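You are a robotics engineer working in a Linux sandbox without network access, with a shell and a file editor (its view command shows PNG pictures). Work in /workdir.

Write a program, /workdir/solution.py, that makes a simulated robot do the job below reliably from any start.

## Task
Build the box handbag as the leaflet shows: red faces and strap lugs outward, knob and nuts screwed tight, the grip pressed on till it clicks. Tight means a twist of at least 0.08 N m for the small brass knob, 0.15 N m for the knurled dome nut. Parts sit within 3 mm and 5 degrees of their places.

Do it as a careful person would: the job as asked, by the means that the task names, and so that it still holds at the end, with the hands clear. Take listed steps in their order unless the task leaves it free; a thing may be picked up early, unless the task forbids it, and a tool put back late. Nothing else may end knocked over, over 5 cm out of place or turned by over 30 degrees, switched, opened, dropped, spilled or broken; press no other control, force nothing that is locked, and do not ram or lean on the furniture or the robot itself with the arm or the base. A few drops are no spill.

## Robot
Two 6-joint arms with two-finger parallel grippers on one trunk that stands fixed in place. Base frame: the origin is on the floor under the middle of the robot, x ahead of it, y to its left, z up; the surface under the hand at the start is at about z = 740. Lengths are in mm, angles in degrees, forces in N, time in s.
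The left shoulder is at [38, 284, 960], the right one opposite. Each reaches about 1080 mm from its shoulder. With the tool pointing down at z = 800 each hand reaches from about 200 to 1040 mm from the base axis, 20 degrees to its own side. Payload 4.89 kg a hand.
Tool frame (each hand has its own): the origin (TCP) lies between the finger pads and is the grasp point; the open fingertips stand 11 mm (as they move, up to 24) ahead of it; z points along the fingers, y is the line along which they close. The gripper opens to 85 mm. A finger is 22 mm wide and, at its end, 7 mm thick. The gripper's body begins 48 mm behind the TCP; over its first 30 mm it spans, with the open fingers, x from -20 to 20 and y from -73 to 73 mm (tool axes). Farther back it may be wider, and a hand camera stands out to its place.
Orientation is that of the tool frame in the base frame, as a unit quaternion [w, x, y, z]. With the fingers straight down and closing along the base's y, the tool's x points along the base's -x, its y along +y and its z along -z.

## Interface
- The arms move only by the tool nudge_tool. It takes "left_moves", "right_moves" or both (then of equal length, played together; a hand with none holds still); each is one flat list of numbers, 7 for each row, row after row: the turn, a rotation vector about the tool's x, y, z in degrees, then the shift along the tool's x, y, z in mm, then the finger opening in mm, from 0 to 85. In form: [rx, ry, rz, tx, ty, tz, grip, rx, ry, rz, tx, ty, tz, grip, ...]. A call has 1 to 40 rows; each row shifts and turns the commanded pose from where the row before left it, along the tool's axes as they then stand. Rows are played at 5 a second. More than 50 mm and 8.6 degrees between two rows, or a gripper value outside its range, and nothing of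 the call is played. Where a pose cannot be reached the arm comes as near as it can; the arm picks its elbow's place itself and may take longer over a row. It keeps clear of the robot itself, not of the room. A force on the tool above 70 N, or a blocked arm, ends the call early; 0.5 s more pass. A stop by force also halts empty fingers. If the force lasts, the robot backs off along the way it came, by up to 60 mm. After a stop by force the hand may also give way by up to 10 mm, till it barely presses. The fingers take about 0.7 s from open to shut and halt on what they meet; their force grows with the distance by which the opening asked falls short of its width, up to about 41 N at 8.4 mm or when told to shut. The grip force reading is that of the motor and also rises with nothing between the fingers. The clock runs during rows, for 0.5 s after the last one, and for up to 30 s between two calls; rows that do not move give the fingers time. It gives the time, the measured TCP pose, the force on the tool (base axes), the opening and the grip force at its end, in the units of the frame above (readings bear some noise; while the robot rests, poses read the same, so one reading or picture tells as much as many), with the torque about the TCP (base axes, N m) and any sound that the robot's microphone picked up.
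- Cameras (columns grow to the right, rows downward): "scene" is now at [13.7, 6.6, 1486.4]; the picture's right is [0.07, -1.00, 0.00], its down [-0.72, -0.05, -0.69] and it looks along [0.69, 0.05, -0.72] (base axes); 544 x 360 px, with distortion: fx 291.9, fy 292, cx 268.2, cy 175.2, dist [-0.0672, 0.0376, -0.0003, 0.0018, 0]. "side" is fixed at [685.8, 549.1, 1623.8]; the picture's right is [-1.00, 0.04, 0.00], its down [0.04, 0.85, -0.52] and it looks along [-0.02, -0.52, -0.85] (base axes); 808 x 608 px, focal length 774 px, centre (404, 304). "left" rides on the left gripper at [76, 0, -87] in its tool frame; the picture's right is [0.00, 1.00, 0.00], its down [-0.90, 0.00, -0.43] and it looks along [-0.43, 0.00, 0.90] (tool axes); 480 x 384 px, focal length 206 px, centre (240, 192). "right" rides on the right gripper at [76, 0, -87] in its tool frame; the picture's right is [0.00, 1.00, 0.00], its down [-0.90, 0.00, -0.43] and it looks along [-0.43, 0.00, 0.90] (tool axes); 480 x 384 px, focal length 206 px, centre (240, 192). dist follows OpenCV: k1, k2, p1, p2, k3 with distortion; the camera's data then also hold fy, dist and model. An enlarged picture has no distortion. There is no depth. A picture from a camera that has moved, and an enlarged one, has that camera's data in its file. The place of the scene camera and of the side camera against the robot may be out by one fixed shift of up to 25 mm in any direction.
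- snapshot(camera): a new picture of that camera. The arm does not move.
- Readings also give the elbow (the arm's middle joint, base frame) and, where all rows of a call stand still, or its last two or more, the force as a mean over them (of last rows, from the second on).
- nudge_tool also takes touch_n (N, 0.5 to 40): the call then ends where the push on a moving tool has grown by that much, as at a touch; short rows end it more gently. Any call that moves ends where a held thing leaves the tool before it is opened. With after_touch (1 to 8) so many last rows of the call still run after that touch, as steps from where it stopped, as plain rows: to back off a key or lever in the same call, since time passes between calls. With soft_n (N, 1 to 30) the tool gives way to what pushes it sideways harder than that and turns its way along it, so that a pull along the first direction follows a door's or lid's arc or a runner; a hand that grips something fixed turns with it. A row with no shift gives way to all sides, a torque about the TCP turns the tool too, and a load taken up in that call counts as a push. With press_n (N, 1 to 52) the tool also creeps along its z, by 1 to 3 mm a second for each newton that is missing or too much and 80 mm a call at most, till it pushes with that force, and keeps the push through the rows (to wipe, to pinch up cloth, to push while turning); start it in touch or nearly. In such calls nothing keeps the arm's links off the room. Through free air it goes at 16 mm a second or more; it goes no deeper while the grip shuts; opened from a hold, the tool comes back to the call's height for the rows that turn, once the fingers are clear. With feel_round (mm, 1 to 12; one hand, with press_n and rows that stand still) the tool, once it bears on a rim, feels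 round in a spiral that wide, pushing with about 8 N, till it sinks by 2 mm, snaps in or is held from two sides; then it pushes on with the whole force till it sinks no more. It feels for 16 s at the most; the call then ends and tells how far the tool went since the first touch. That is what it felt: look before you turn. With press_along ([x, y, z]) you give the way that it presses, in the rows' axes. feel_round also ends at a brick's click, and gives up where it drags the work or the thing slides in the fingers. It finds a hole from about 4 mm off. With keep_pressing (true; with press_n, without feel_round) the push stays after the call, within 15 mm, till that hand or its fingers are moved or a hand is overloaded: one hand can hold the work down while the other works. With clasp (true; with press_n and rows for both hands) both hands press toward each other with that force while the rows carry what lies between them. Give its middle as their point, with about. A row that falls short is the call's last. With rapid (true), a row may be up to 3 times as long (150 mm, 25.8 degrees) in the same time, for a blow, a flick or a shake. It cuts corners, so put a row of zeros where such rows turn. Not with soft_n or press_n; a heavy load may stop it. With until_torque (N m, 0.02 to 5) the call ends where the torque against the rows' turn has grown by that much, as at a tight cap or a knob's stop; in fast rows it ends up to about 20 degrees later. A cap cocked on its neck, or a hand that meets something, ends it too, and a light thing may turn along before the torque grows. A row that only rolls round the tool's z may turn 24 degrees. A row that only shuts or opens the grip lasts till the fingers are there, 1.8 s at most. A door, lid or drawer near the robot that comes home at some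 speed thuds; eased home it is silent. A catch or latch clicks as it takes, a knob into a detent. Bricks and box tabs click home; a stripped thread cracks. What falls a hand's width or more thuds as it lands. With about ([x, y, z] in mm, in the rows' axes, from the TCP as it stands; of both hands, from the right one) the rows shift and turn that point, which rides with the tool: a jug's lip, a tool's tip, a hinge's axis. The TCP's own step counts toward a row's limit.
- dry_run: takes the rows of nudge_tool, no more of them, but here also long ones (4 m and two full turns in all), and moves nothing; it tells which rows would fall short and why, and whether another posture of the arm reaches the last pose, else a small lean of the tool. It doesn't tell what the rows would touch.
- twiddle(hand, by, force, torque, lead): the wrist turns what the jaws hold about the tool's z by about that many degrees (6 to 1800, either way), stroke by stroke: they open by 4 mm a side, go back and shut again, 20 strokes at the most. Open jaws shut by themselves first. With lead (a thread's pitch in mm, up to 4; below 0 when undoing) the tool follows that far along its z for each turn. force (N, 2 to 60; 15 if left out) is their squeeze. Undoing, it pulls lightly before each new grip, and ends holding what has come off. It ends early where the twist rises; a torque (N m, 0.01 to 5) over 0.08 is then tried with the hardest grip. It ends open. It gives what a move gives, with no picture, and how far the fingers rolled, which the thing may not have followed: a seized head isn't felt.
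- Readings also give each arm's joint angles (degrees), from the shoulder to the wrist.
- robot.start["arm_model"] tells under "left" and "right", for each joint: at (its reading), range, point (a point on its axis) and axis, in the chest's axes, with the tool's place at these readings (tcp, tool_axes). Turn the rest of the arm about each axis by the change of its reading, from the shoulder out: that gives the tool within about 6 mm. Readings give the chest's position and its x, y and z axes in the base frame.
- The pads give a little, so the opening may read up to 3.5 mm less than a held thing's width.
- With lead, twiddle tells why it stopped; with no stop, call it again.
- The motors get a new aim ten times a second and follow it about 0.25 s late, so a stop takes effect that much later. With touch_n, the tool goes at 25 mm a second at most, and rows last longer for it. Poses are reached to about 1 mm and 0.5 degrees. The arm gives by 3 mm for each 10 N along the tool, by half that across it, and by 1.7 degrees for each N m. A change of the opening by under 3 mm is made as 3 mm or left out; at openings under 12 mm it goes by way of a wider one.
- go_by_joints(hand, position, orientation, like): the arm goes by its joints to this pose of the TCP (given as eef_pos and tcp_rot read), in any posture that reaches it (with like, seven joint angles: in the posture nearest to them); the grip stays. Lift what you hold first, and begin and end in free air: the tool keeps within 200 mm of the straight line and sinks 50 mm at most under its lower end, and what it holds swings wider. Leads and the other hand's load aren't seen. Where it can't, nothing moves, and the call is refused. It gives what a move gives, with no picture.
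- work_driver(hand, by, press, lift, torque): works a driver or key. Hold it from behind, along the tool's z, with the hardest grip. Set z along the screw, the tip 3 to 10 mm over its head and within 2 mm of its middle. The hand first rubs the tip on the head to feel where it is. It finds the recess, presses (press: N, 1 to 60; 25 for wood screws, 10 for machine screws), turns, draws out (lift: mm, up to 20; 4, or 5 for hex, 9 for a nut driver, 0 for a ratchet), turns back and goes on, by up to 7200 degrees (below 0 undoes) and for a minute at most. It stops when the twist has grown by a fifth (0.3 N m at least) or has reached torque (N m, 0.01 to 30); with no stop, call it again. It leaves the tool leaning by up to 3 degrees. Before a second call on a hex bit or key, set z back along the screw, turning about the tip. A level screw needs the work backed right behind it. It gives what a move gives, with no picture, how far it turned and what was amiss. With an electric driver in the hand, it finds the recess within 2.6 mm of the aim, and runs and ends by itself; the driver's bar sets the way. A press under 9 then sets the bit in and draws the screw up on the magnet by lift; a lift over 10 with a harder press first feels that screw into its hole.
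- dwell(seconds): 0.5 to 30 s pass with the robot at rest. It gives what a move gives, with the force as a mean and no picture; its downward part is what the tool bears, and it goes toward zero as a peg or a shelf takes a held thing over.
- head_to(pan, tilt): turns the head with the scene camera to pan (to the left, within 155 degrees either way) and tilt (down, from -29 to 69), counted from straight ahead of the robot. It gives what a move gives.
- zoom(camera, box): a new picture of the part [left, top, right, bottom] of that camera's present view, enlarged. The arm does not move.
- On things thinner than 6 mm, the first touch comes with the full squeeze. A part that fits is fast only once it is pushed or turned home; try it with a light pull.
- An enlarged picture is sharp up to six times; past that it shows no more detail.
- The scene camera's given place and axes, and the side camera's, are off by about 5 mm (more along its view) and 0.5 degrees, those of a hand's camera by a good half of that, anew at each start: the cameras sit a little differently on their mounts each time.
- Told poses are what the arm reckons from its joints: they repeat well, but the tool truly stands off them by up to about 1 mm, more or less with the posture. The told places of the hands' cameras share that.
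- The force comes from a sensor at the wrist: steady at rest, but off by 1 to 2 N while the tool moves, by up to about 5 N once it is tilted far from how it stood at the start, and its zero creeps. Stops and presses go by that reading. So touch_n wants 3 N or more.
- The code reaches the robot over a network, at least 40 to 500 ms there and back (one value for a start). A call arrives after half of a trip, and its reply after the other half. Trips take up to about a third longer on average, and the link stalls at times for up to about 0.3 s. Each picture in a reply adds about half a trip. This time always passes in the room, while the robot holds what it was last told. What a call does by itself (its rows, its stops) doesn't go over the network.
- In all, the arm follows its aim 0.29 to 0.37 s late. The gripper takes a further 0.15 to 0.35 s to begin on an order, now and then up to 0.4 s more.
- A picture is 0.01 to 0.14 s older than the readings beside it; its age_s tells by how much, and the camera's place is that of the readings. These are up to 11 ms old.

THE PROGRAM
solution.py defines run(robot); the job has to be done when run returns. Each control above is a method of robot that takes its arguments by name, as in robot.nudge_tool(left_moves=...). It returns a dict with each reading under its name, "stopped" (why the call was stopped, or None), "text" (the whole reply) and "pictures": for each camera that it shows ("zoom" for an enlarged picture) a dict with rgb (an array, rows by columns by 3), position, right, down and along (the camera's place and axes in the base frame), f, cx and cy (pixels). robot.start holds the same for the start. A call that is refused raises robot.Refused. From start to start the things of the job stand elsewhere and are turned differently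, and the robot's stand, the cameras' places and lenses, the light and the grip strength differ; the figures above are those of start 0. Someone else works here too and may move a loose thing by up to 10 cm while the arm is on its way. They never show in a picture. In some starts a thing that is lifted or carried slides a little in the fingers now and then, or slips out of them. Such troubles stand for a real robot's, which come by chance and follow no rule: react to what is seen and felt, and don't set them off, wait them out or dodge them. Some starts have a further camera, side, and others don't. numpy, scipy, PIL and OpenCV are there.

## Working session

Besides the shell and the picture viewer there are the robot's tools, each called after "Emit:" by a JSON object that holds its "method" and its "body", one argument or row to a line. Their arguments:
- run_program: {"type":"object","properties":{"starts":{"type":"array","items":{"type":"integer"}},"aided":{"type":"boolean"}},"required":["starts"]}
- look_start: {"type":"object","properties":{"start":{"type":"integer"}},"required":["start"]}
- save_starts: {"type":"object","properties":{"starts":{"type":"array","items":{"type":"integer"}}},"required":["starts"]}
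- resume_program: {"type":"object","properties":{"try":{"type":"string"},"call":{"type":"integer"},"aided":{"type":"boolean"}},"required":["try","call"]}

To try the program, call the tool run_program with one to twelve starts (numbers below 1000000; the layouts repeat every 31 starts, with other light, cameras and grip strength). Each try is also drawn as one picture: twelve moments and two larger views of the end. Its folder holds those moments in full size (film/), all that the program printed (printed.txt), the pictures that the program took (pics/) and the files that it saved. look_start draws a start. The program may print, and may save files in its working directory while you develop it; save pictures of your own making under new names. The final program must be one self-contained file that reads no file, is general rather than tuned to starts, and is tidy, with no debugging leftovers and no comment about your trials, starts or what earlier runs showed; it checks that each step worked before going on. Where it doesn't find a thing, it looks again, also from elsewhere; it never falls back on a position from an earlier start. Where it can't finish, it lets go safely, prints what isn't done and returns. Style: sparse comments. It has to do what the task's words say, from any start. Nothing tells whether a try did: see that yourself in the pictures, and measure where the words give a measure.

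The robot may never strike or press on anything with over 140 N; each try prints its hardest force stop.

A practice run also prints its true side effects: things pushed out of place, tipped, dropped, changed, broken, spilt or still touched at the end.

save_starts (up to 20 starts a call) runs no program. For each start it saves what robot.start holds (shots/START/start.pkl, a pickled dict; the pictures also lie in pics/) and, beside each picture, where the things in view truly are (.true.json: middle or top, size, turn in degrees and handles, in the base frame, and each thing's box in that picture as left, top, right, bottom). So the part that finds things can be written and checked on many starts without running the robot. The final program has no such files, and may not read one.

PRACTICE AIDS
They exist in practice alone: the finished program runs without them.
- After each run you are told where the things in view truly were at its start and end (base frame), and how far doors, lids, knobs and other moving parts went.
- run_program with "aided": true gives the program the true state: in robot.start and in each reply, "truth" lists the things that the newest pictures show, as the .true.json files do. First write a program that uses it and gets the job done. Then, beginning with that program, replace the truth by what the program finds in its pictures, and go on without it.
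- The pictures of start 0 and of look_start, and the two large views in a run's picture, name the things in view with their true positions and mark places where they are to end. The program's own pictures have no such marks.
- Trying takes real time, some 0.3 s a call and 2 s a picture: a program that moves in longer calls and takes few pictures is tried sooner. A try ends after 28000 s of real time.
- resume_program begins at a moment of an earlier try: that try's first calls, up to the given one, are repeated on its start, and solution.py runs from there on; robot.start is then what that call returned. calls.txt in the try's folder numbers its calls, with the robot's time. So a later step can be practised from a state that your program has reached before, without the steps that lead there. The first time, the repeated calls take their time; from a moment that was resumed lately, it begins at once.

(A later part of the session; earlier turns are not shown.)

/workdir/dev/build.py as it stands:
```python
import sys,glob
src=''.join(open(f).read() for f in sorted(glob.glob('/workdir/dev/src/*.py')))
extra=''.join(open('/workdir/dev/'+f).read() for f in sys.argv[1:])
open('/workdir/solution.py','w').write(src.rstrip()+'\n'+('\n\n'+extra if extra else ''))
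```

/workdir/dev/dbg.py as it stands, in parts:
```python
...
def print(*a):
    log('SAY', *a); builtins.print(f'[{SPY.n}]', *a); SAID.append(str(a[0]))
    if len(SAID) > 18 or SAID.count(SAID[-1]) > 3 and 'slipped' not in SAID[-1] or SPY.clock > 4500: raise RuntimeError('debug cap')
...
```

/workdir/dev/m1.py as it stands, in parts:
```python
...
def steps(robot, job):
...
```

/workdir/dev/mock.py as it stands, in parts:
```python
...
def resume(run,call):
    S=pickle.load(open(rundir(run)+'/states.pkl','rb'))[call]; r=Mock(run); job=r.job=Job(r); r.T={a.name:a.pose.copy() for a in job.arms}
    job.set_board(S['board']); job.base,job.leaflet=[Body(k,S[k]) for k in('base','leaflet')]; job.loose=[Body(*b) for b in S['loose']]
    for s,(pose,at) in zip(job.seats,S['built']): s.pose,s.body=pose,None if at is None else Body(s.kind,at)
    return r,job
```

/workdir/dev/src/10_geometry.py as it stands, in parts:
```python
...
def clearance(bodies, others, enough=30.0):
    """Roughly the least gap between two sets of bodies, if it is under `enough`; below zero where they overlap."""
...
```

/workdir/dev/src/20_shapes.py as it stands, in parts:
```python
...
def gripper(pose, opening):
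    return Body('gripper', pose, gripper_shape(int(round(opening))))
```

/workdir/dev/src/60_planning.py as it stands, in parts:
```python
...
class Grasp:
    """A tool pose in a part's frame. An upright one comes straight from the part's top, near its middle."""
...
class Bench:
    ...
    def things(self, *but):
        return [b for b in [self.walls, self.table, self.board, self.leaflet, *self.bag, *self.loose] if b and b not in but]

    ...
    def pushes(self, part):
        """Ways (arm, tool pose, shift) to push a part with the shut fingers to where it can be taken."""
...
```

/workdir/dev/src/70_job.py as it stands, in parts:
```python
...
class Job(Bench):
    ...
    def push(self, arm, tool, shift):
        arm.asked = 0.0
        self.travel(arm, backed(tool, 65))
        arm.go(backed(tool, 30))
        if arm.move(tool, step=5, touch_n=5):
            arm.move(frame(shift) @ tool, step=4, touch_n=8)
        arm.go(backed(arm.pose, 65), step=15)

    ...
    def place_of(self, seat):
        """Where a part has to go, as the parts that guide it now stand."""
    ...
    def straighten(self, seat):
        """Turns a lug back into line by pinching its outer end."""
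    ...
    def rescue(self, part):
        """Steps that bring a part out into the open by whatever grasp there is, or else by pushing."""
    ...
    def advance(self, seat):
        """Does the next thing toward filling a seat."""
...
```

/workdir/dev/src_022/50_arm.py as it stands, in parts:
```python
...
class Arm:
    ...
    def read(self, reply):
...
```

```bash
cd /workdir; export OMP_NUM_THREADS=1 OPENBLAS_NUM_THREADS=1; cat > dev/x.py <<'E'
exec(open('/workdir/dev/mock.py').read())
import traceback
def states(run): return sorted(pickle.load(open(run+'/states.pkl','rb')))
def attempt(name,f):
    print('==',name)
    try: f()
    except Exception as e: print('EXC',traceback.format_exc()[-400:])
run='runs/022_start2'
r,job=resume(run,states(run)[-2]); seat=next(s for s in job.seats if not s.body); print(seat.kind)
job.inspect=lambda *a:True; job.seated=lambda *a:True
r.held=20.6; n=[0]
def say(k):
    if 'torque' in k: n[0]+=1; return 'torque asked'*(n[0]>1)
    return ''
r.say=say
attempt('nut',lambda:job.advance(seat))
r.held=None; turns=[5,0]
job.swing=lambda s,v:(turns.pop(0),np.zeros(3))
for k in (8,9):
    turns[:]=[5,0]; attempt('straighten',lambda:job.straighten(job.seats[k]))
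    s=job.seats[k]; tool=job.place_of(s)@Grasp(-Y,22,np.array((24,0,2)),-Z,5,0).pose
    print([clearance([gripper(tool,w)],job.things(s.body)) for w in (22,34,56)])
run='runs/022_start18'
r,job=resume(run,states(run)[-1]); seat=next(s for s in job.seats if not s.body); job.inspect=lambda *a:True
part=[p for p in job.loose if p.kind=='handle'][0]; steps=job.rescue(part); r.held=steps[0].args[2].width
attempt('rescue',lambda:[s() for s in steps])
r,job=resume(run,states(run)[-1]); part=[p for p in job.loose if p.kind=='handle'][0]
attempt('push',lambda:job.push(*next(job.pushes(part))))
E
python3 dev/x.py 2>&1 | cut -c1-170
```

```text
nut
== nut
nudge right 12 {} [ 711.08 -309.94  803.97 -109.58  142.8    -0.  ] 85.0
nudge right 9 {'touch_n': 5} [ 711.08 -309.94  773.97 -109.58  142.8    -0.  ] 85.0
nudge right 3 {} [ 711.08 -309.94  773.97 -109.58  142.8    -0.  ] 10.600000000000001
nudge right 5 {} [ 711.08 -309.94  803.97 -109.58  142.8    -0.  ] 10.600000000000001
nudge right 13 {} [ 664.12  -88.31  928.97  126.58 -127.97   -0.  ] 10.600000000000001
nudge right 6 {} [ 618.01  -88.57  920.97  126.58 -127.97   -0.  ] 10.600000000000001
nudge right 3 {'touch_n': 6} [ 618.01  -88.57  909.97  126.58 -127.97   -0.  ] 10.600000000000001
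nudge right 9 {'touch_n': 6} [ 618.01  -88.57  894.97  126.58 -127.97   -0.  ] 10.600000000000001
nudge right 7 {'press_n': 3} [ 618.03  -88.48  894.97 -171.85   53.57    0.  ] 10.600000000000001
nudge right 14 {'press_n': 4} [ 617.93  -88.6   894.97   51.69 -172.42   -0.  ] 10.600000000000001
nudge right 3 {} [ 617.93  -88.6   894.97   51.69 -172.42   -0.  ] 28.6
nudge right 6 {} [ 617.93  -88.6   894.97 -171.37   55.07    0.  ] 28.6
nudge right 4 {} [ 617.94  -88.51  899.47 -171.37   55.06    0.  ] 28.6
twiddle {'hand': 'right', 'by': 110, 'force': 15, 'torque': 0.22, 'lead': 1.0}
nudge right 6 {} [617.94 -88.51 899.47 171.33 -54.89   0.46] 28.6
nudge right 3 {} [ 617.94  -88.51  899.47 -171.37   55.06    0.  ] 28.6
twiddle {'hand': 'right', 'by': 110, 'force': 15, 'torque': 0.22, 'lead': 1.0}
nudge right 6 {} [617.94 -88.51 899.47 171.33 -54.89   0.46] 28.6
nudge right 3 {} [ 617.94  -88.51  899.47 -171.37   55.06    0.  ] 28.6
twiddle {'hand': 'right', 'by': 110, 'force': 15, 'torque': 0.22, 'lead': 1.0}
nudge right 3 {} [ 617.94  -88.51  899.47 -126.65  127.82   -0.47] 28.6
nudge right 3 {} [ 617.94  -88.51  899.47  126.58 -127.97   -0.  ] 28.6
nudge right 3 {} [ 617.94  -88.51  899.47  126.58 -127.97   -0.  ] 28.6
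nudge right 6 {} [ 617.94  -88.51  959.47  126.58 -127.97   -0.  ] 28.6
nudge left 10 {} [ 380.  410. 1100.   -0.  180.   -0.] 85.0
nudge right 14 {} [ 660.1     0.09  989.2    -0.   -180.      0.  ] 28.6
== straighten
nudge right 15 {} [ 380. -410. 1100.   -0. -180.    0.] 28.6
nudge left 15 {} [ 621.32  112.08  939.9  -127.97 -126.58    0.  ] 56.0
nudge left 3 {} [ 621.32  112.08  914.9  -127.97 -126.58    0.  ] 56.0
nudge left 10 {'touch_n': 5} [ 621.32  112.08  874.9  -127.97 -126.58    0.  ] 56.0
nudge left 3 {} [ 621.32  112.08  874.9  -127.97 -126.58    0.  ] 12.0
nudge left 3 {} [ 621.32  112.08  874.9  -127.97 -126.58    0.  ] 34.0
nudge left 7 {} [ 621.32  112.08  939.9  -127.97 -126.58    0.  ] 34.0
nudge left 3 {} [ 621.32  112.08  939.9  -127.97 -126.58    0.  ] 56.0
[np.float64(2.9878581159101145), np.float64(2.9825727517443283), np.float64(2.9825727522833745)]
== straighten
nudge left 15 {} [ 380.  410. 1100.    0.  180.   -0.] 56.0
nudge right 14 {} [ 618.87 -111.9   939.9   126.58 -127.97   -0.  ] 56.0
nudge right 3 {} [ 618.87 -111.9   914.9   126.58 -127.97   -0.  ] 56.0
nudge right 11 {'touch_n': 5} [ 618.87 -111.9   874.9   126.58 -127.97   -0.  ] 56.0
nudge right 3 {} [ 618.87 -111.9   874.9   126.58 -127.97   -0.  ] 12.0
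nudge right 3 {} [ 618.87 -111.9   874.9   126.58 -127.97   -0.  ] 34.0
nudge right 7 {} [ 618.87 -111.9   939.9   126.58 -127.97   -0.  ] 34.0
nudge right 3 {} [ 618.87 -111.9   939.9   126.58 -127.97   -0.  ] 56.0
[np.float64(2.975226346329066), np.float64(2.96994098270234), np.float64(2.96994098270234)]
== rescue
nudge right 15 {} [ 589.01  -32.99  841.09 -110.88  113.59  -46.64] 85.0
nudge right 8 {'touch_n': 5} [ 605.34  -39.37  816.74 -110.88  113.59  -46.64] 85.0
nudge right 3 {} [ 605.34  -39.37  816.74 -110.88  113.59  -46.64] 0.0
nudge right 5 {} [ 605.34  -39.37  846.74 -110.88  113.59  -46.64] 0.0
nudge right 32 {} [ 603.21 -201.7   851.65  -62.79 -136.8    34.89] 0.0
nudge right 16 {'touch_n': 4} [ 603.21 -201.7   813.65  -62.79 -136.8    34.89] 0.0
nudge right 3 {} [ 603.21 -201.7   814.25  -62.79 -136.8    34.89] 0.0
nudge right 3 {} [ 603.21 -201.7   814.25  -62.79 -136.8    34.89] 16.650125187145193
nudge right 7 {} [ 636.54 -189.37  862.59  -62.79 -136.8    34.89] 16.650125187145193
== push
nudge right 11 {} [ 380. -410. 1100.   -0.  180.   -0.] 85.0
nudge left 27 {} [ 609.35   19.09  870.36 -170.9     2.6    -9.27] 0.0
nudge left 3 {} [ 613.2    24.4   835.98 -170.9     2.6    -9.27] 0.0
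nudge left 8 {'touch_n': 5} [ 616.49   28.95  806.51 -170.9     2.6    -9.27] 0.0
nudge left 16 {'touch_n': 8} [ 588.96  -18.66  806.51 -170.9     2.6    -9.27] 0.0
nudge left 7 {} [ 581.82  -28.52  870.36 -170.9     2.6    -9.27] 0.0
```

```bash
cd /workdir; python3 dev/build.py dbg.py; python3 -m py_compile solution.py && cp -r dev/src dev/src_023
```

```text
(no output)
```

Emit:
{"method": "run_program", "body": {
  "starts": [4,5,16,18,7,9,11,12,14,15],
  "aided": true
}}

```text
start 4: the program ran to its end; ended at 1934 s after 744 calls; force stops 0; side effects: none; picture: runs/023_start4/film.png
truly, at the start (base frame, mm): walnut bag end middle [597.0, 250.0, 790.0], turned 48.0 degrees; walnut bag end middle [837.0, -52.0, 766.0], turned 120.0 degrees; badge leather panel middle [645.0, 200.0, 787.0], turned -90.0 degrees; cream divider middle [695.0, 200.0, 783.0], turned -90.0 degrees; pocket leather panel middle [747.0, 200.0, 787.0], turned 90.0 degrees; walnut bag rim middle [740.0, -300.0, 761.0], turned -90.0 degrees; leather bag top middle [656.0, -322.0, 758.0], turned 81.0 degrees; strap lug middle [550.0, 31.0, 759.0], turned 90.0 degrees; black collar middle [635.0, 78.0, 754.0], turned 171.0 degrees; strap lug middle [550.0, -131.0, 759.0], turned -90.0 degrees; black collar middle [477.0, -42.0, 754.0], turned 176.0 degrees; brass bag handle middle [462.0, -171.0, 779.0], turned 82.0 degrees; small brass knob middle [588.0, -118.0, 757.0], turned 110.0 degrees; black leather grip middle [543.0, -37.0, 757.0], turned -52.0 degrees; knurled dome nut middle [491.0, 135.0, 758.0], turned -94.0 degrees; knurled dome nut middle [539.0, -379.0, 758.0], turned -159.0 degrees
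truly, at the end (base frame, mm): walnut bag end middle [671.0, 38.0, 806.0], turned 91.0 degrees; walnut bag end middle [669.0, -139.0, 806.0], turned -92.0 degrees; badge leather panel middle [648.0, -51.0, 808.0], turned -91.0 degrees; cream divider middle [670.0, -51.0, 804.0], turned -91.0 degrees; pocket leather panel middle [693.0, -52.0, 808.0], turned 89.0 degrees; walnut bag rim middle [670.0, -50.0, 851.0], turned -90.0 degrees; leather bag top middle [669.0, -50.0, 862.0], turned -92.0 degrees; strap lug middle [671.0, 48.0, 857.0], turned 90.0 degrees; black collar middle [671.0, 37.0, 864.0], turned 95.0 degrees; strap lug middle [669.0, -149.0, 857.0], turned -90.0 degrees; black collar middle [669.0, -139.0, 864.0], turned 85.0 degrees; brass bag handle middle [670.0, -50.0, 899.0], turned -90.0 degrees; small brass knob middle [671.0, -50.0, 872.0], turned -24.0 degrees; black leather grip middle [670.0, -50.0, 927.0], turned -90.0 degrees; knurled dome nut middle [671.0, 37.0, 882.0], turned 107.0 degrees; knurled dome nut middle [670.0, -139.0, 882.0], turned 162.0 degrees
[716] a lug stands askew
[744] The handbag is built.

start 5: the program ran to its end; ended at 2118 s after 960 calls; force stops 0; side effects: none; picture: runs/023_start5/film.png
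truly, at the start (base frame, mm): walnut bag end middle [619.0, 339.0, 790.0], turned -21.0 degrees; walnut bag end middle [581.0, -98.0, 790.0], turned -88.0 degrees; badge leather panel middle [745.0, 250.0, 787.0], turned -90.0 degrees; cream divider middle [795.0, 250.0, 783.0], turned -90.0 degrees; pocket leather panel middle [847.0, 250.0, 787.0], turned 90.0 degrees; walnut bag rim middle [889.0, -309.0, 755.0], turned 94.0 degrees; leather bag top middle [750.0, -250.0, 758.0], turned -90.0 degrees; strap lug middle [650.0, 81.0, 759.0], turned 90.0 degrees; black collar middle [903.0, 50.0, 745.0], turned -154.0 degrees; strap lug middle [650.0, -81.0, 759.0], turned -90.0 degrees; black collar middle [586.0, -186.0, 754.0], turned 14.0 degrees; brass bag handle middle [611.0, -324.0, 779.0], turned -69.0 degrees; small brass knob middle [598.0, 81.0, 757.0], turned -19.0 degrees; black leather grip middle [695.0, -20.0, 757.0], turned 12.0 degrees; knurled dome nut middle [594.0, 173.0, 758.0], turned 165.0 degrees; knurled dome nut middle [708.0, -142.0, 758.0], turned -64.0 degrees
truly, at the end (base frame, mm): walnut bag end middle [770.0, -89.0, 806.0], turned -89.0 degrees; walnut bag end middle [769.0, 86.0, 806.0], turned 90.0 degrees; badge leather panel middle [747.0, -2.0, 808.0], turned -90.0 degrees; cream divider middle [769.0, -2.0, 804.0], turned -90.0 degrees; pocket leather panel middle [791.0, -2.0, 808.0], turned 90.0 degrees; walnut bag rim middle [770.0, -2.0, 851.0], turned 91.0 degrees; leather bag top middle [770.0, -2.0, 858.0], turned 91.0 degrees; strap lug middle [768.0, 97.0, 857.0], turned 92.0 degrees; black collar middle [769.0, 86.0, 864.0], turned 70.0 degrees; strap lug middle [771.0, -100.0, 857.0], turned -89.0 degrees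; black collar middle [770.0, -90.0, 864.0], turned 14.0 degrees; brass bag handle middle [770.0, -2.0, 899.0], turned -90.0 degrees; small brass knob middle [770.0, -2.0, 868.0], turned -120.0 degrees; black leather grip middle [770.0, -2.0, 927.0], turned -90.0 degrees; knurled dome nut middle [769.0, 87.0, 882.0], turned -75.0 degrees; knurled dome nut middle [771.0, -89.0, 882.0], turned -2.0 degrees
[216] the end did not go in
[562] the fingers missed the collar
[960] The handbag is built.

start 16: the program ran to its end; ended at 3234 s after 1359 calls; force stops 0; side effects: none; picture: runs/023_start16/film.png
truly, at the start (base frame, mm): walnut bag end middle [950.0, 254.0, 750.0], turned -83.0 degrees; walnut bag end middle [607.0, 262.0, 790.0], turned -70.0 degrees; badge leather panel middle [745.0, 250.0, 787.0], turned -90.0 degrees; cream divider middle [795.0, 250.0, 783.0], turned -90.0 degrees; pocket leather panel middle [847.0, 250.0, 787.0], turned 90.0 degrees; walnut bag rim middle [896.0, -97.0, 752.0], turned -83.0 degrees; leather bag top middle [725.0, -306.0, 758.0], turned 93.0 degrees; strap lug middle [650.0, 81.0, 759.0], turned 90.0 degrees; black collar middle [549.0, -86.0, 745.0], turned 5.0 degrees; strap lug middle [650.0, -81.0, 759.0], turned -90.0 degrees; black collar middle [563.0, -48.0, 754.0], turned 61.0 degrees; brass bag handle middle [612.0, -296.0, 779.0], turned -127.0 degrees; small brass knob middle [607.0, -83.0, 757.0], turned -102.0 degrees; black leather grip middle [644.0, 12.0, 757.0], turned -62.0 degrees; knurled dome nut middle [673.0, 285.0, 758.0], turned -45.0 degrees; knurled dome nut middle [871.0, -228.0, 758.0], turned -155.0 degrees
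truly, at the end (base frame, mm): walnut bag end middle [772.0, -89.0, 806.0], turned -90.0 degrees; walnut bag end middle [771.0, 88.0, 806.0], turned 91.0 degrees; badge leather panel middle [750.0, 0.0, 808.0], turned -90.0 degrees; cream divider middle [772.0, 0.0, 804.0], turned -90.0 degrees; pocket leather panel middle [793.0, 1.0, 808.0], turned 90.0 degrees; walnut bag rim middle [771.0, -1.0, 851.0], turned -90.0 degrees; leather bag top middle [771.0, 0.0, 858.0], turned -90.0 degrees; strap lug middle [771.0, 98.0, 857.0], turned 87.0 degrees; black collar middle [771.0, -89.0, 864.0], turned -17.0 degrees; strap lug middle [772.0, -99.0, 857.0], turned -90.0 degrees; black collar middle [771.0, 87.0, 864.0], turned 77.0 degrees; brass bag handle middle [771.0, -1.0, 899.0], turned 90.0 degrees; small brass knob middle [771.0, 0.0, 868.0], turned -120.0 degrees; black leather grip middle [771.0, -1.0, 927.0], turned -90.0 degrees; knurled dome nut middle [770.0, 87.0, 882.0], turned 142.0 degrees; knurled dome nut middle [771.0, -89.0, 882.0], turned -131.0 degrees
[272] the fingers missed the rim
[413] the rim did not go in
[843] a lug stands askew
[1026] a lug stands askew
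[1060] the left hand did not get where it should
[1108] the grip is not where it was
[1195] the left hand did not get where it should
[1242] the grip is not where it was
[1358] a lug stands askew
[1359] The handbag is built.

start 18: the program ran to its end; ended at 1758 s after 853 calls; force stops 0; side effects: none; picture: runs/023_start18/film.png
truly, at the start (base frame, mm): walnut bag end middle [526.0, 237.0, 790.0], turned 54.0 degrees; walnut bag end middle [736.0, -29.0, 790.0], turned 152.0 degrees; badge leather panel middle [645.0, 250.0, 787.0], turned -90.0 degrees; cream divider middle [695.0, 250.0, 783.0], turned -90.0 degrees; pocket leather panel middle [747.0, 250.0, 787.0], turned 90.0 degrees; walnut bag rim middle [740.0, -250.0, 761.0], turned -90.0 degrees; leather bag top middle [652.0, -358.0, 758.0], turned -77.0 degrees; strap lug middle [550.0, 81.0, 759.0], turned 90.0 degrees; strap lug middle [550.0, -81.0, 759.0], turned -90.0 degrees; black collar middle [583.0, -331.0, 754.0], turned 128.0 degrees; brass bag handle middle [507.0, -283.0, 779.0], turned -67.0 degrees; small brass knob middle [614.0, -66.0, 757.0], turned 25.0 degrees; black leather grip middle [520.0, 0.0, 757.0], turned -90.0 degrees; knurled dome nut middle [824.0, 93.0, 749.0], turned -17.0 degrees; knurled dome nut middle [626.0, -175.0, 758.0], turned 143.0 degrees; box bag job board middle [625.0, 0.0, 753.0], turned -90.0 degrees
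truly, at the end (base frame, mm): walnut bag end middle [672.0, -89.0, 806.0], turned -90.0 degrees; walnut bag end middle [672.0, 88.0, 806.0], turned 90.0 degrees; badge leather panel middle [650.0, -1.0, 808.0], turned -90.0 degrees; cream divider middle [671.0, -2.0, 804.0], turned -90.0 degrees; pocket leather panel middle [693.0, -1.0, 808.0], turned 90.0 degrees; walnut bag rim middle [671.0, -1.0, 851.0], turned 90.0 degrees; leather bag top middle [672.0, -2.0, 858.0], turned 90.0 degrees; strap lug middle [671.0, 98.0, 857.0], turned 90.0 degrees; black collar middle [671.0, 88.0, 864.0], turned -112.0 degrees; strap lug middle [671.0, -99.0, 857.0], turned -90.0 degrees; black collar middle [671.0, -89.0, 864.0], turned 157.0 degrees; brass bag handle middle [671.0, 0.0, 899.0], turned -90.0 degrees; small brass knob middle [672.0, -2.0, 868.0], turned 8.0 degrees; black leather grip middle [671.0, 0.0, 927.0], turned -90.0 degrees; knurled dome nut middle [671.0, 87.0, 882.0], turned -4.0 degrees; knurled dome nut middle [671.0, -89.0, 882.0], turned 123.0 degrees
[450] the handle slipped out of the fingers
[499] no free way for the left hand
[782] the nut does not sit in its place
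[853] The handbag is built.

start 7: the program ran to its end; ended at 1275 s after 712 calls; force stops 0; side effects: none; picture: runs/023_start7/film.png
truly, at the start (base frame, mm): walnut bag end middle [501.0, 169.0, 790.0], turned -144.0 degrees; walnut bag end middle [466.0, -15.0, 790.0], turned 1.0 degrees; badge leather panel middle [645.0, 150.0, 787.0], turned -90.0 degrees; cream divider middle [695.0, 150.0, 783.0], turned -90.0 degrees; pocket leather panel middle [747.0, 150.0, 787.0], turned 90.0 degrees; walnut bag rim middle [759.0, -423.0, 758.0], turned 70.0 degrees; leather bag top middle [650.0, -350.0, 758.0], turned -90.0 degrees; strap lug middle [550.0, -19.0, 759.0], turned 90.0 degrees; black collar middle [769.0, -189.0, 754.0], turned -135.0 degrees; strap lug middle [550.0, -181.0, 759.0], turned -90.0 degrees; black collar middle [491.0, -88.0, 754.0], turned 86.0 degrees; brass bag handle middle [550.0, -375.0, 779.0], turned -88.0 degrees; small brass knob middle [605.0, -25.0, 757.0], turned -102.0 degrees; black leather grip middle [547.0, -119.0, 757.0], turned -73.0 degrees; knurled dome nut middle [476.0, -129.0, 758.0], turned -53.0 degrees; knurled dome nut middle [464.0, -241.0, 758.0], turned -179.0 degrees
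truly, at the end (base frame, mm): walnut bag end middle [668.0, -189.0, 806.0], turned -92.0 degrees; walnut bag end middle [669.0, -12.0, 806.0], turned 88.0 degrees; badge leather panel middle [647.0, -100.0, 808.0], turned -90.0 degrees; cream divider middle [669.0, -101.0, 804.0], turned -90.0 degrees; pocket leather panel middle [691.0, -101.0, 808.0], turned 90.0 degrees; walnut bag rim middle [669.0, -100.0, 851.0], turned 90.0 degrees; leather bag top middle [669.0, -100.0, 858.0], turned 90.0 degrees; strap lug middle [550.0, -19.0, 759.0], turned 90.0 degrees; black collar middle [769.0, -189.0, 754.0], turned -135.0 degrees; strap lug middle [550.0, -181.0, 759.0], turned -90.0 degrees; black collar middle [491.0, -88.0, 754.0], turned 86.0 degrees; brass bag handle middle [550.0, -375.0, 779.0], turned -88.0 degrees; small brass knob middle [605.0, -25.0, 757.0], turned -102.0 degrees; black leather grip middle [547.0, -119.0, 757.0], turned -73.0 degrees; knurled dome nut middle [473.0, -129.0, 758.0], turned -49.0 degrees; knurled dome nut middle [464.0, -241.0, 758.0], turned -179.0 degrees
[215] the divider slipped (practice)
[393] the fingers missed the knob
[499] the fingers missed the knob
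[606] the fingers missed the knob
[712] the fingers missed the knob
712 RuntimeError('debug cap')

start 9: the program ran to its end; ended at 1154 s after 683 calls; force stops 0; side effects: none; picture: runs/023_start9/film.png
truly, at the start (base frame, mm): walnut bag end middle [464.0, 231.0, 790.0], turned 104.0 degrees; walnut bag end middle [595.0, 266.0, 790.0], turned -47.0 degrees; badge leather panel middle [645.0, 200.0, 787.0], turned -90.0 degrees; cream divider middle [695.0, 200.0, 783.0], turned -90.0 degrees; pocket leather panel middle [747.0, 200.0, 787.0], turned 90.0 degrees; walnut bag rim middle [775.0, -283.0, 757.0], turned 131.0 degrees; leather bag top middle [650.0, -300.0, 758.0], turned -90.0 degrees; strap lug middle [550.0, 31.0, 759.0], turned 90.0 degrees; black collar middle [765.0, 75.0, 754.0], turned 112.0 degrees; strap lug middle [550.0, -131.0, 759.0], turned -90.0 degrees; black collar middle [742.0, -68.0, 754.0], turned -36.0 degrees; brass bag handle middle [511.0, -312.0, 779.0], turned -108.0 degrees; small brass knob middle [596.0, 3.0, 757.0], turned -133.0 degrees; black leather grip middle [506.0, 17.0, 757.0], turned -102.0 degrees; knurled dome nut middle [448.0, -131.0, 749.0], turned 6.0 degrees; knurled dome nut middle [643.0, -190.0, 758.0], turned 70.0 degrees
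truly, at the end (base frame, mm): walnut bag end middle [670.0, -139.0, 806.0], turned -90.0 degrees; walnut bag end middle [670.0, 38.0, 806.0], turned 90.0 degrees; badge leather panel middle [588.0, -41.0, 765.0], turned -90.0 degrees; cream divider middle [670.0, -50.0, 804.0], turned -90.0 degrees; pocket leather panel middle [747.0, 200.0, 787.0], turned 90.0 degrees; walnut bag rim middle [775.0, -283.0, 757.0], turned 131.0 degrees; leather bag top middle [650.0, -300.0, 758.0], turned -90.0 degrees; strap lug middle [550.0, 31.0, 759.0], turned 90.0 degrees; black collar middle [765.0, 75.0, 754.0], turned 112.0 degrees; strap lug middle [550.0, -131.0, 759.0], turned -90.0 degrees; black collar middle [742.0, -68.0, 754.0], turned -36.0 degrees; brass bag handle middle [511.0, -312.0, 779.0], turned -108.0 degrees; small brass knob middle [595.0, 3.0, 757.0], turned -132.0 degrees; black leather grip middle [506.0, 17.0, 757.0], turned -102.0 degrees; knurled dome nut middle [448.0, -131.0, 749.0], turned 6.0 degrees; knurled dome nut middle [643.0, -190.0, 758.0], turned 70.0 degrees
[169] the badge slipped (practice)
[270] the badge slipped out of the fingers
[372] the fingers missed the badge
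[476] the fingers missed the badge
[580] the fingers missed the badge
[683] the fingers missed the badge
683 RuntimeError('debug cap')

start 11: the program ran to its end; ended at 2744 s after 1213 calls; force stops 0; side effects: bb floor tipped; picture: runs/023_start11/film.png
truly, at the start (base frame, mm): walnut bag end middle [473.0, 209.0, 790.0], turned -171.0 degrees; walnut bag end middle [745.0, 21.0, 790.0], turned 4.0 degrees; badge leather panel middle [645.0, 250.0, 787.0], turned -90.0 degrees; cream divider middle [695.0, 250.0, 783.0], turned -90.0 degrees; pocket leather panel middle [747.0, 250.0, 787.0], turned 90.0 degrees; walnut bag rim middle [802.0, -311.0, 752.0], turned -68.0 degrees; leather bag top middle [650.0, -250.0, 758.0], turned -90.0 degrees; strap lug middle [550.0, 81.0, 759.0], turned 90.0 degrees; black collar middle [815.0, 282.0, 745.0], turned -157.0 degrees; strap lug middle [550.0, -81.0, 759.0], turned -90.0 degrees; black collar middle [639.0, 143.0, 754.0], turned -180.0 degrees; brass bag handle middle [478.0, -242.0, 779.0], turned -91.0 degrees; small brass knob middle [614.0, -15.0, 757.0], turned -32.0 degrees; black leather grip middle [520.0, 0.0, 757.0], turned -90.0 degrees; knurled dome nut middle [449.0, -103.0, 749.0], turned 115.0 degrees; knurled dome nut middle [672.0, -153.0, 758.0], turned -159.0 degrees
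truly, at the end (base frame, mm): walnut bag end middle [747.0, -100.0, 785.0], turned -85.0 degrees; walnut bag end middle [732.0, 76.0, 786.0], turned 95.0 degrees; badge leather panel middle [746.0, -10.0, 806.0], turned -85.0 degrees; cream divider middle [746.0, -10.0, 784.0], turned -85.0 degrees; pocket leather panel middle [738.0, -12.0, 763.0], turned 95.0 degrees; walnut bag rim middle [784.0, -8.0, 778.0], turned 95.0 degrees; leather bag top middle [798.0, -10.0, 769.0], turned 94.0 degrees; strap lug middle [782.0, 91.0, 777.0], turned 95.0 degrees; black collar middle [804.0, -95.0, 775.0], turned 91.0 degrees; strap lug middle [798.0, -106.0, 776.0], turned -85.0 degrees; black collar middle [789.0, 81.0, 776.0], turned 95.0 degrees; brass bag handle middle [831.0, -4.0, 769.0], turned 95.0 degrees; small brass knob middle [809.0, -9.0, 767.0], turned -118.0 degrees; black leather grip middle [520.0, 0.0, 757.0], turned -90.0 degrees; knurled dome nut middle [807.0, 82.0, 772.0], turned 73.0 degrees; knurled dome nut middle [822.0, -93.0, 772.0], turned -81.0 degrees
[470] the handle slipped (practice)
[527] the handle is not where it was
[795] the nut does not sit in its place
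[844] the nut slipped out of the fingers
[937] the nut was not found
[1029] the nut was not found
[1121] the nut was not found
[1213] the nut was not found
1213 RuntimeError('debug cap')

start 12: the program ran to its end; ended at 1739 s after 776 calls; force stops 0; side effects: none; picture: runs/023_start12/film.png
truly, at the start (base frame, mm): walnut bag end middle [382.0, -55.0, 790.0], turned 171.0 degrees; walnut bag end middle [469.0, 299.0, 790.0], turned 15.0 degrees; badge leather panel middle [545.0, 200.0, 787.0], turned -90.0 degrees; cream divider middle [595.0, 200.0, 783.0], turned -90.0 degrees; pocket leather panel middle [647.0, 200.0, 787.0], turned 90.0 degrees; walnut bag rim middle [688.0, -249.0, 755.0], turned -74.0 degrees; leather bag top middle [552.0, -366.0, 758.0], turned 73.0 degrees; strap lug middle [450.0, 31.0, 759.0], turned 90.0 degrees; black collar middle [386.0, -224.0, 754.0], turned 70.0 degrees; strap lug middle [450.0, -131.0, 759.0], turned -90.0 degrees; black collar middle [391.0, 26.0, 754.0], turned 170.0 degrees; brass bag handle middle [390.0, -334.0, 779.0], turned 130.0 degrees; small brass knob middle [513.0, -58.0, 757.0], turned -29.0 degrees; black leather grip middle [428.0, -59.0, 757.0], turned 77.0 degrees; knurled dome nut middle [579.0, -200.0, 758.0], turned 68.0 degrees; knurled dome nut middle [475.0, 93.0, 758.0], turned 9.0 degrees
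truly, at the end (base frame, mm): walnut bag end middle [571.0, 39.0, 806.0], turned 91.0 degrees; walnut bag end middle [569.0, -138.0, 806.0], turned -91.0 degrees; badge leather panel middle [548.0, -49.0, 808.0], turned -91.0 degrees; cream divider middle [570.0, -49.0, 804.0], turned -91.0 degrees; pocket leather panel middle [592.0, -49.0, 808.0], turned 89.0 degrees; walnut bag rim middle [570.0, -50.0, 851.0], turned -91.0 degrees; leather bag top middle [570.0, -49.0, 858.0], turned 89.0 degrees; strap lug middle [572.0, 48.0, 857.0], turned 89.0 degrees; black collar middle [569.0, -138.0, 864.0], turned 40.0 degrees; strap lug middle [569.0, -148.0, 857.0], turned -90.0 degrees; black collar middle [571.0, 38.0, 864.0], turned 33.0 degrees; brass bag handle middle [570.0, -50.0, 899.0], turned 89.0 degrees; small brass knob middle [570.0, -49.0, 868.0], turned -35.0 degrees; black leather grip middle [570.0, -50.0, 927.0], turned 89.0 degrees; knurled dome nut middle [569.0, -138.0, 882.0], turned 104.0 degrees; knurled dome nut middle [571.0, 38.0, 882.0], turned -76.0 degrees
[251] the top slipped (practice)
[300] the fingers missed the top
[776] The handbag is built.

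start 14: the program ran to its end; ended at 2511 s after 1248 calls; force stops 0; side effects: none; picture: runs/023_start14/film.png
truly, at the start (base frame, mm): walnut bag end middle [550.0, 38.0, 790.0], turned -105.0 degrees; walnut bag end middle [497.0, 130.0, 790.0], turned 83.0 degrees; badge leather panel middle [595.0, 150.0, 787.0], turned -90.0 degrees; cream divider middle [645.0, 150.0, 783.0], turned -90.0 degrees; pocket leather panel middle [697.0, 150.0, 787.0], turned 90.0 degrees; walnut bag rim middle [720.0, -140.0, 753.0], turned 77.0 degrees; leather bag top middle [608.0, -434.0, 758.0], turned -101.0 degrees; strap lug middle [500.0, -19.0, 759.0], turned 90.0 degrees; black collar middle [731.0, -23.0, 754.0], turned 69.0 degrees; strap lug middle [500.0, -181.0, 759.0], turned -90.0 degrees; black collar middle [384.0, -257.0, 745.0], turned -63.0 degrees; brass bag handle middle [561.0, -292.0, 779.0], turned -167.0 degrees; small brass knob middle [556.0, -141.0, 757.0], turned 101.0 degrees; black leather grip middle [455.0, -121.0, 757.0], turned 87.0 degrees; knurled dome nut middle [414.0, 159.0, 758.0], turned 3.0 degrees; knurled dome nut middle [429.0, 84.0, 758.0], turned -85.0 degrees
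truly, at the end (base frame, mm): walnut bag end middle [620.0, -11.0, 806.0], turned 91.0 degrees; walnut bag end middle [622.0, -188.0, 806.0], turned -91.0 degrees; badge leather panel middle [599.0, -100.0, 808.0], turned -89.0 degrees; cream divider middle [621.0, -99.0, 804.0], turned -89.0 degrees; pocket leather panel middle [643.0, -99.0, 808.0], turned 91.0 degrees; walnut bag rim middle [621.0, -99.0, 851.0], turned -89.0 degrees; leather bag top middle [620.0, -99.0, 858.0], turned 91.0 degrees; strap lug middle [620.0, -1.0, 857.0], turned 81.0 degrees; black collar middle [619.0, -11.0, 864.0], turned 51.0 degrees; strap lug middle [622.0, -197.0, 857.0], turned -86.0 degrees; black collar middle [621.0, -187.0, 864.0], turned -141.0 degrees; brass bag handle middle [620.0, -100.0, 899.0], turned 91.0 degrees; small brass knob middle [620.0, -99.0, 868.0], turned 118.0 degrees; black leather grip middle [620.0, -100.0, 927.0], turned 91.0 degrees; knurled dome nut middle [621.0, -187.0, 882.0], turned 142.0 degrees; knurled dome nut middle [619.0, -11.0, 882.0], turned 33.0 degrees
[112] the end slipped out of the fingers
[160] the end slipped out of the fingers
[208] the end slipped out of the fingers
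[337] the pocket slipped (practice)
[467] the top slipped out of the fingers
[516] the top slipped out of the fingers
[604] the knob slipped out of the fingers
[812] the handle slipped (practice)
[859] the fingers missed the handle
[1064] a lug stands askew
[1180] a lug stands askew
[1208] the grip does not sit in its place
[1248] The handbag is built.

start 15: the program ran to its end; ended at 2292 s after 900 calls; force stops 0; side effects: none; picture: runs/023_start15/film.png
truly, at the start (base frame, mm): walnut bag end middle [367.0, 120.0, 790.0], turned -65.0 degrees; walnut bag end middle [375.0, 273.0, 790.0], turned -27.0 degrees; badge leather panel middle [545.0, 250.0, 787.0], turned -90.0 degrees; cream divider middle [595.0, 250.0, 783.0], turned -90.0 degrees; pocket leather panel middle [647.0, 250.0, 787.0], turned 90.0 degrees; walnut bag rim middle [701.0, -128.0, 751.0], turned 92.0 degrees; leather bag top middle [552.0, -269.0, 758.0], turned -106.0 degrees; strap lug middle [450.0, 81.0, 759.0], turned 90.0 degrees; black collar middle [686.0, 210.0, 754.0], turned 179.0 degrees; strap lug middle [450.0, -81.0, 759.0], turned -90.0 degrees; black collar middle [338.0, -183.0, 745.0], turned -158.0 degrees; brass bag handle middle [475.0, -260.0, 779.0], turned -90.0 degrees; small brass knob middle [408.0, -76.0, 757.0], turned -71.0 degrees; black leather grip middle [493.0, 67.0, 757.0], turned -101.0 degrees; knurled dome nut middle [628.0, -72.0, 758.0], turned -167.0 degrees; knurled dome nut middle [644.0, 81.0, 758.0], turned 103.0 degrees
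truly, at the end (base frame, mm): walnut bag end middle [570.0, 89.0, 806.0], turned 89.0 degrees; walnut bag end middle [569.0, -88.0, 806.0], turned -91.0 degrees; badge leather panel middle [547.0, 0.0, 808.0], turned -90.0 degrees; cream divider middle [569.0, 0.0, 804.0], turned -90.0 degrees; pocket leather panel middle [591.0, 0.0, 808.0], turned 90.0 degrees; walnut bag rim middle [571.0, -1.0, 851.0], turned 90.0 degrees; leather bag top middle [571.0, -1.0, 858.0], turned 90.0 degrees; strap lug middle [572.0, 99.0, 857.0], turned 89.0 degrees; black collar middle [570.0, 88.0, 864.0], turned 72.0 degrees; strap lug middle [570.0, -98.0, 857.0], turned -90.0 degrees; black collar middle [569.0, -88.0, 864.0], turned 141.0 degrees; brass bag handle middle [570.0, 1.0, 899.0], turned -90.0 degrees; small brass knob middle [571.0, -1.0, 868.0], turned 179.0 degrees; black leather grip middle [570.0, 1.0, 927.0], turned 90.0 degrees; knurled dome nut middle [569.0, -88.0, 882.0], turned -112.0 degrees; knurled dome nut middle [571.0, 88.0, 882.0], turned 37.0 degrees
[92] the end slipped (practice)
[455] the fingers missed the collar
[806] the grip slipped (practice)
[900] The handbag is built.
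```

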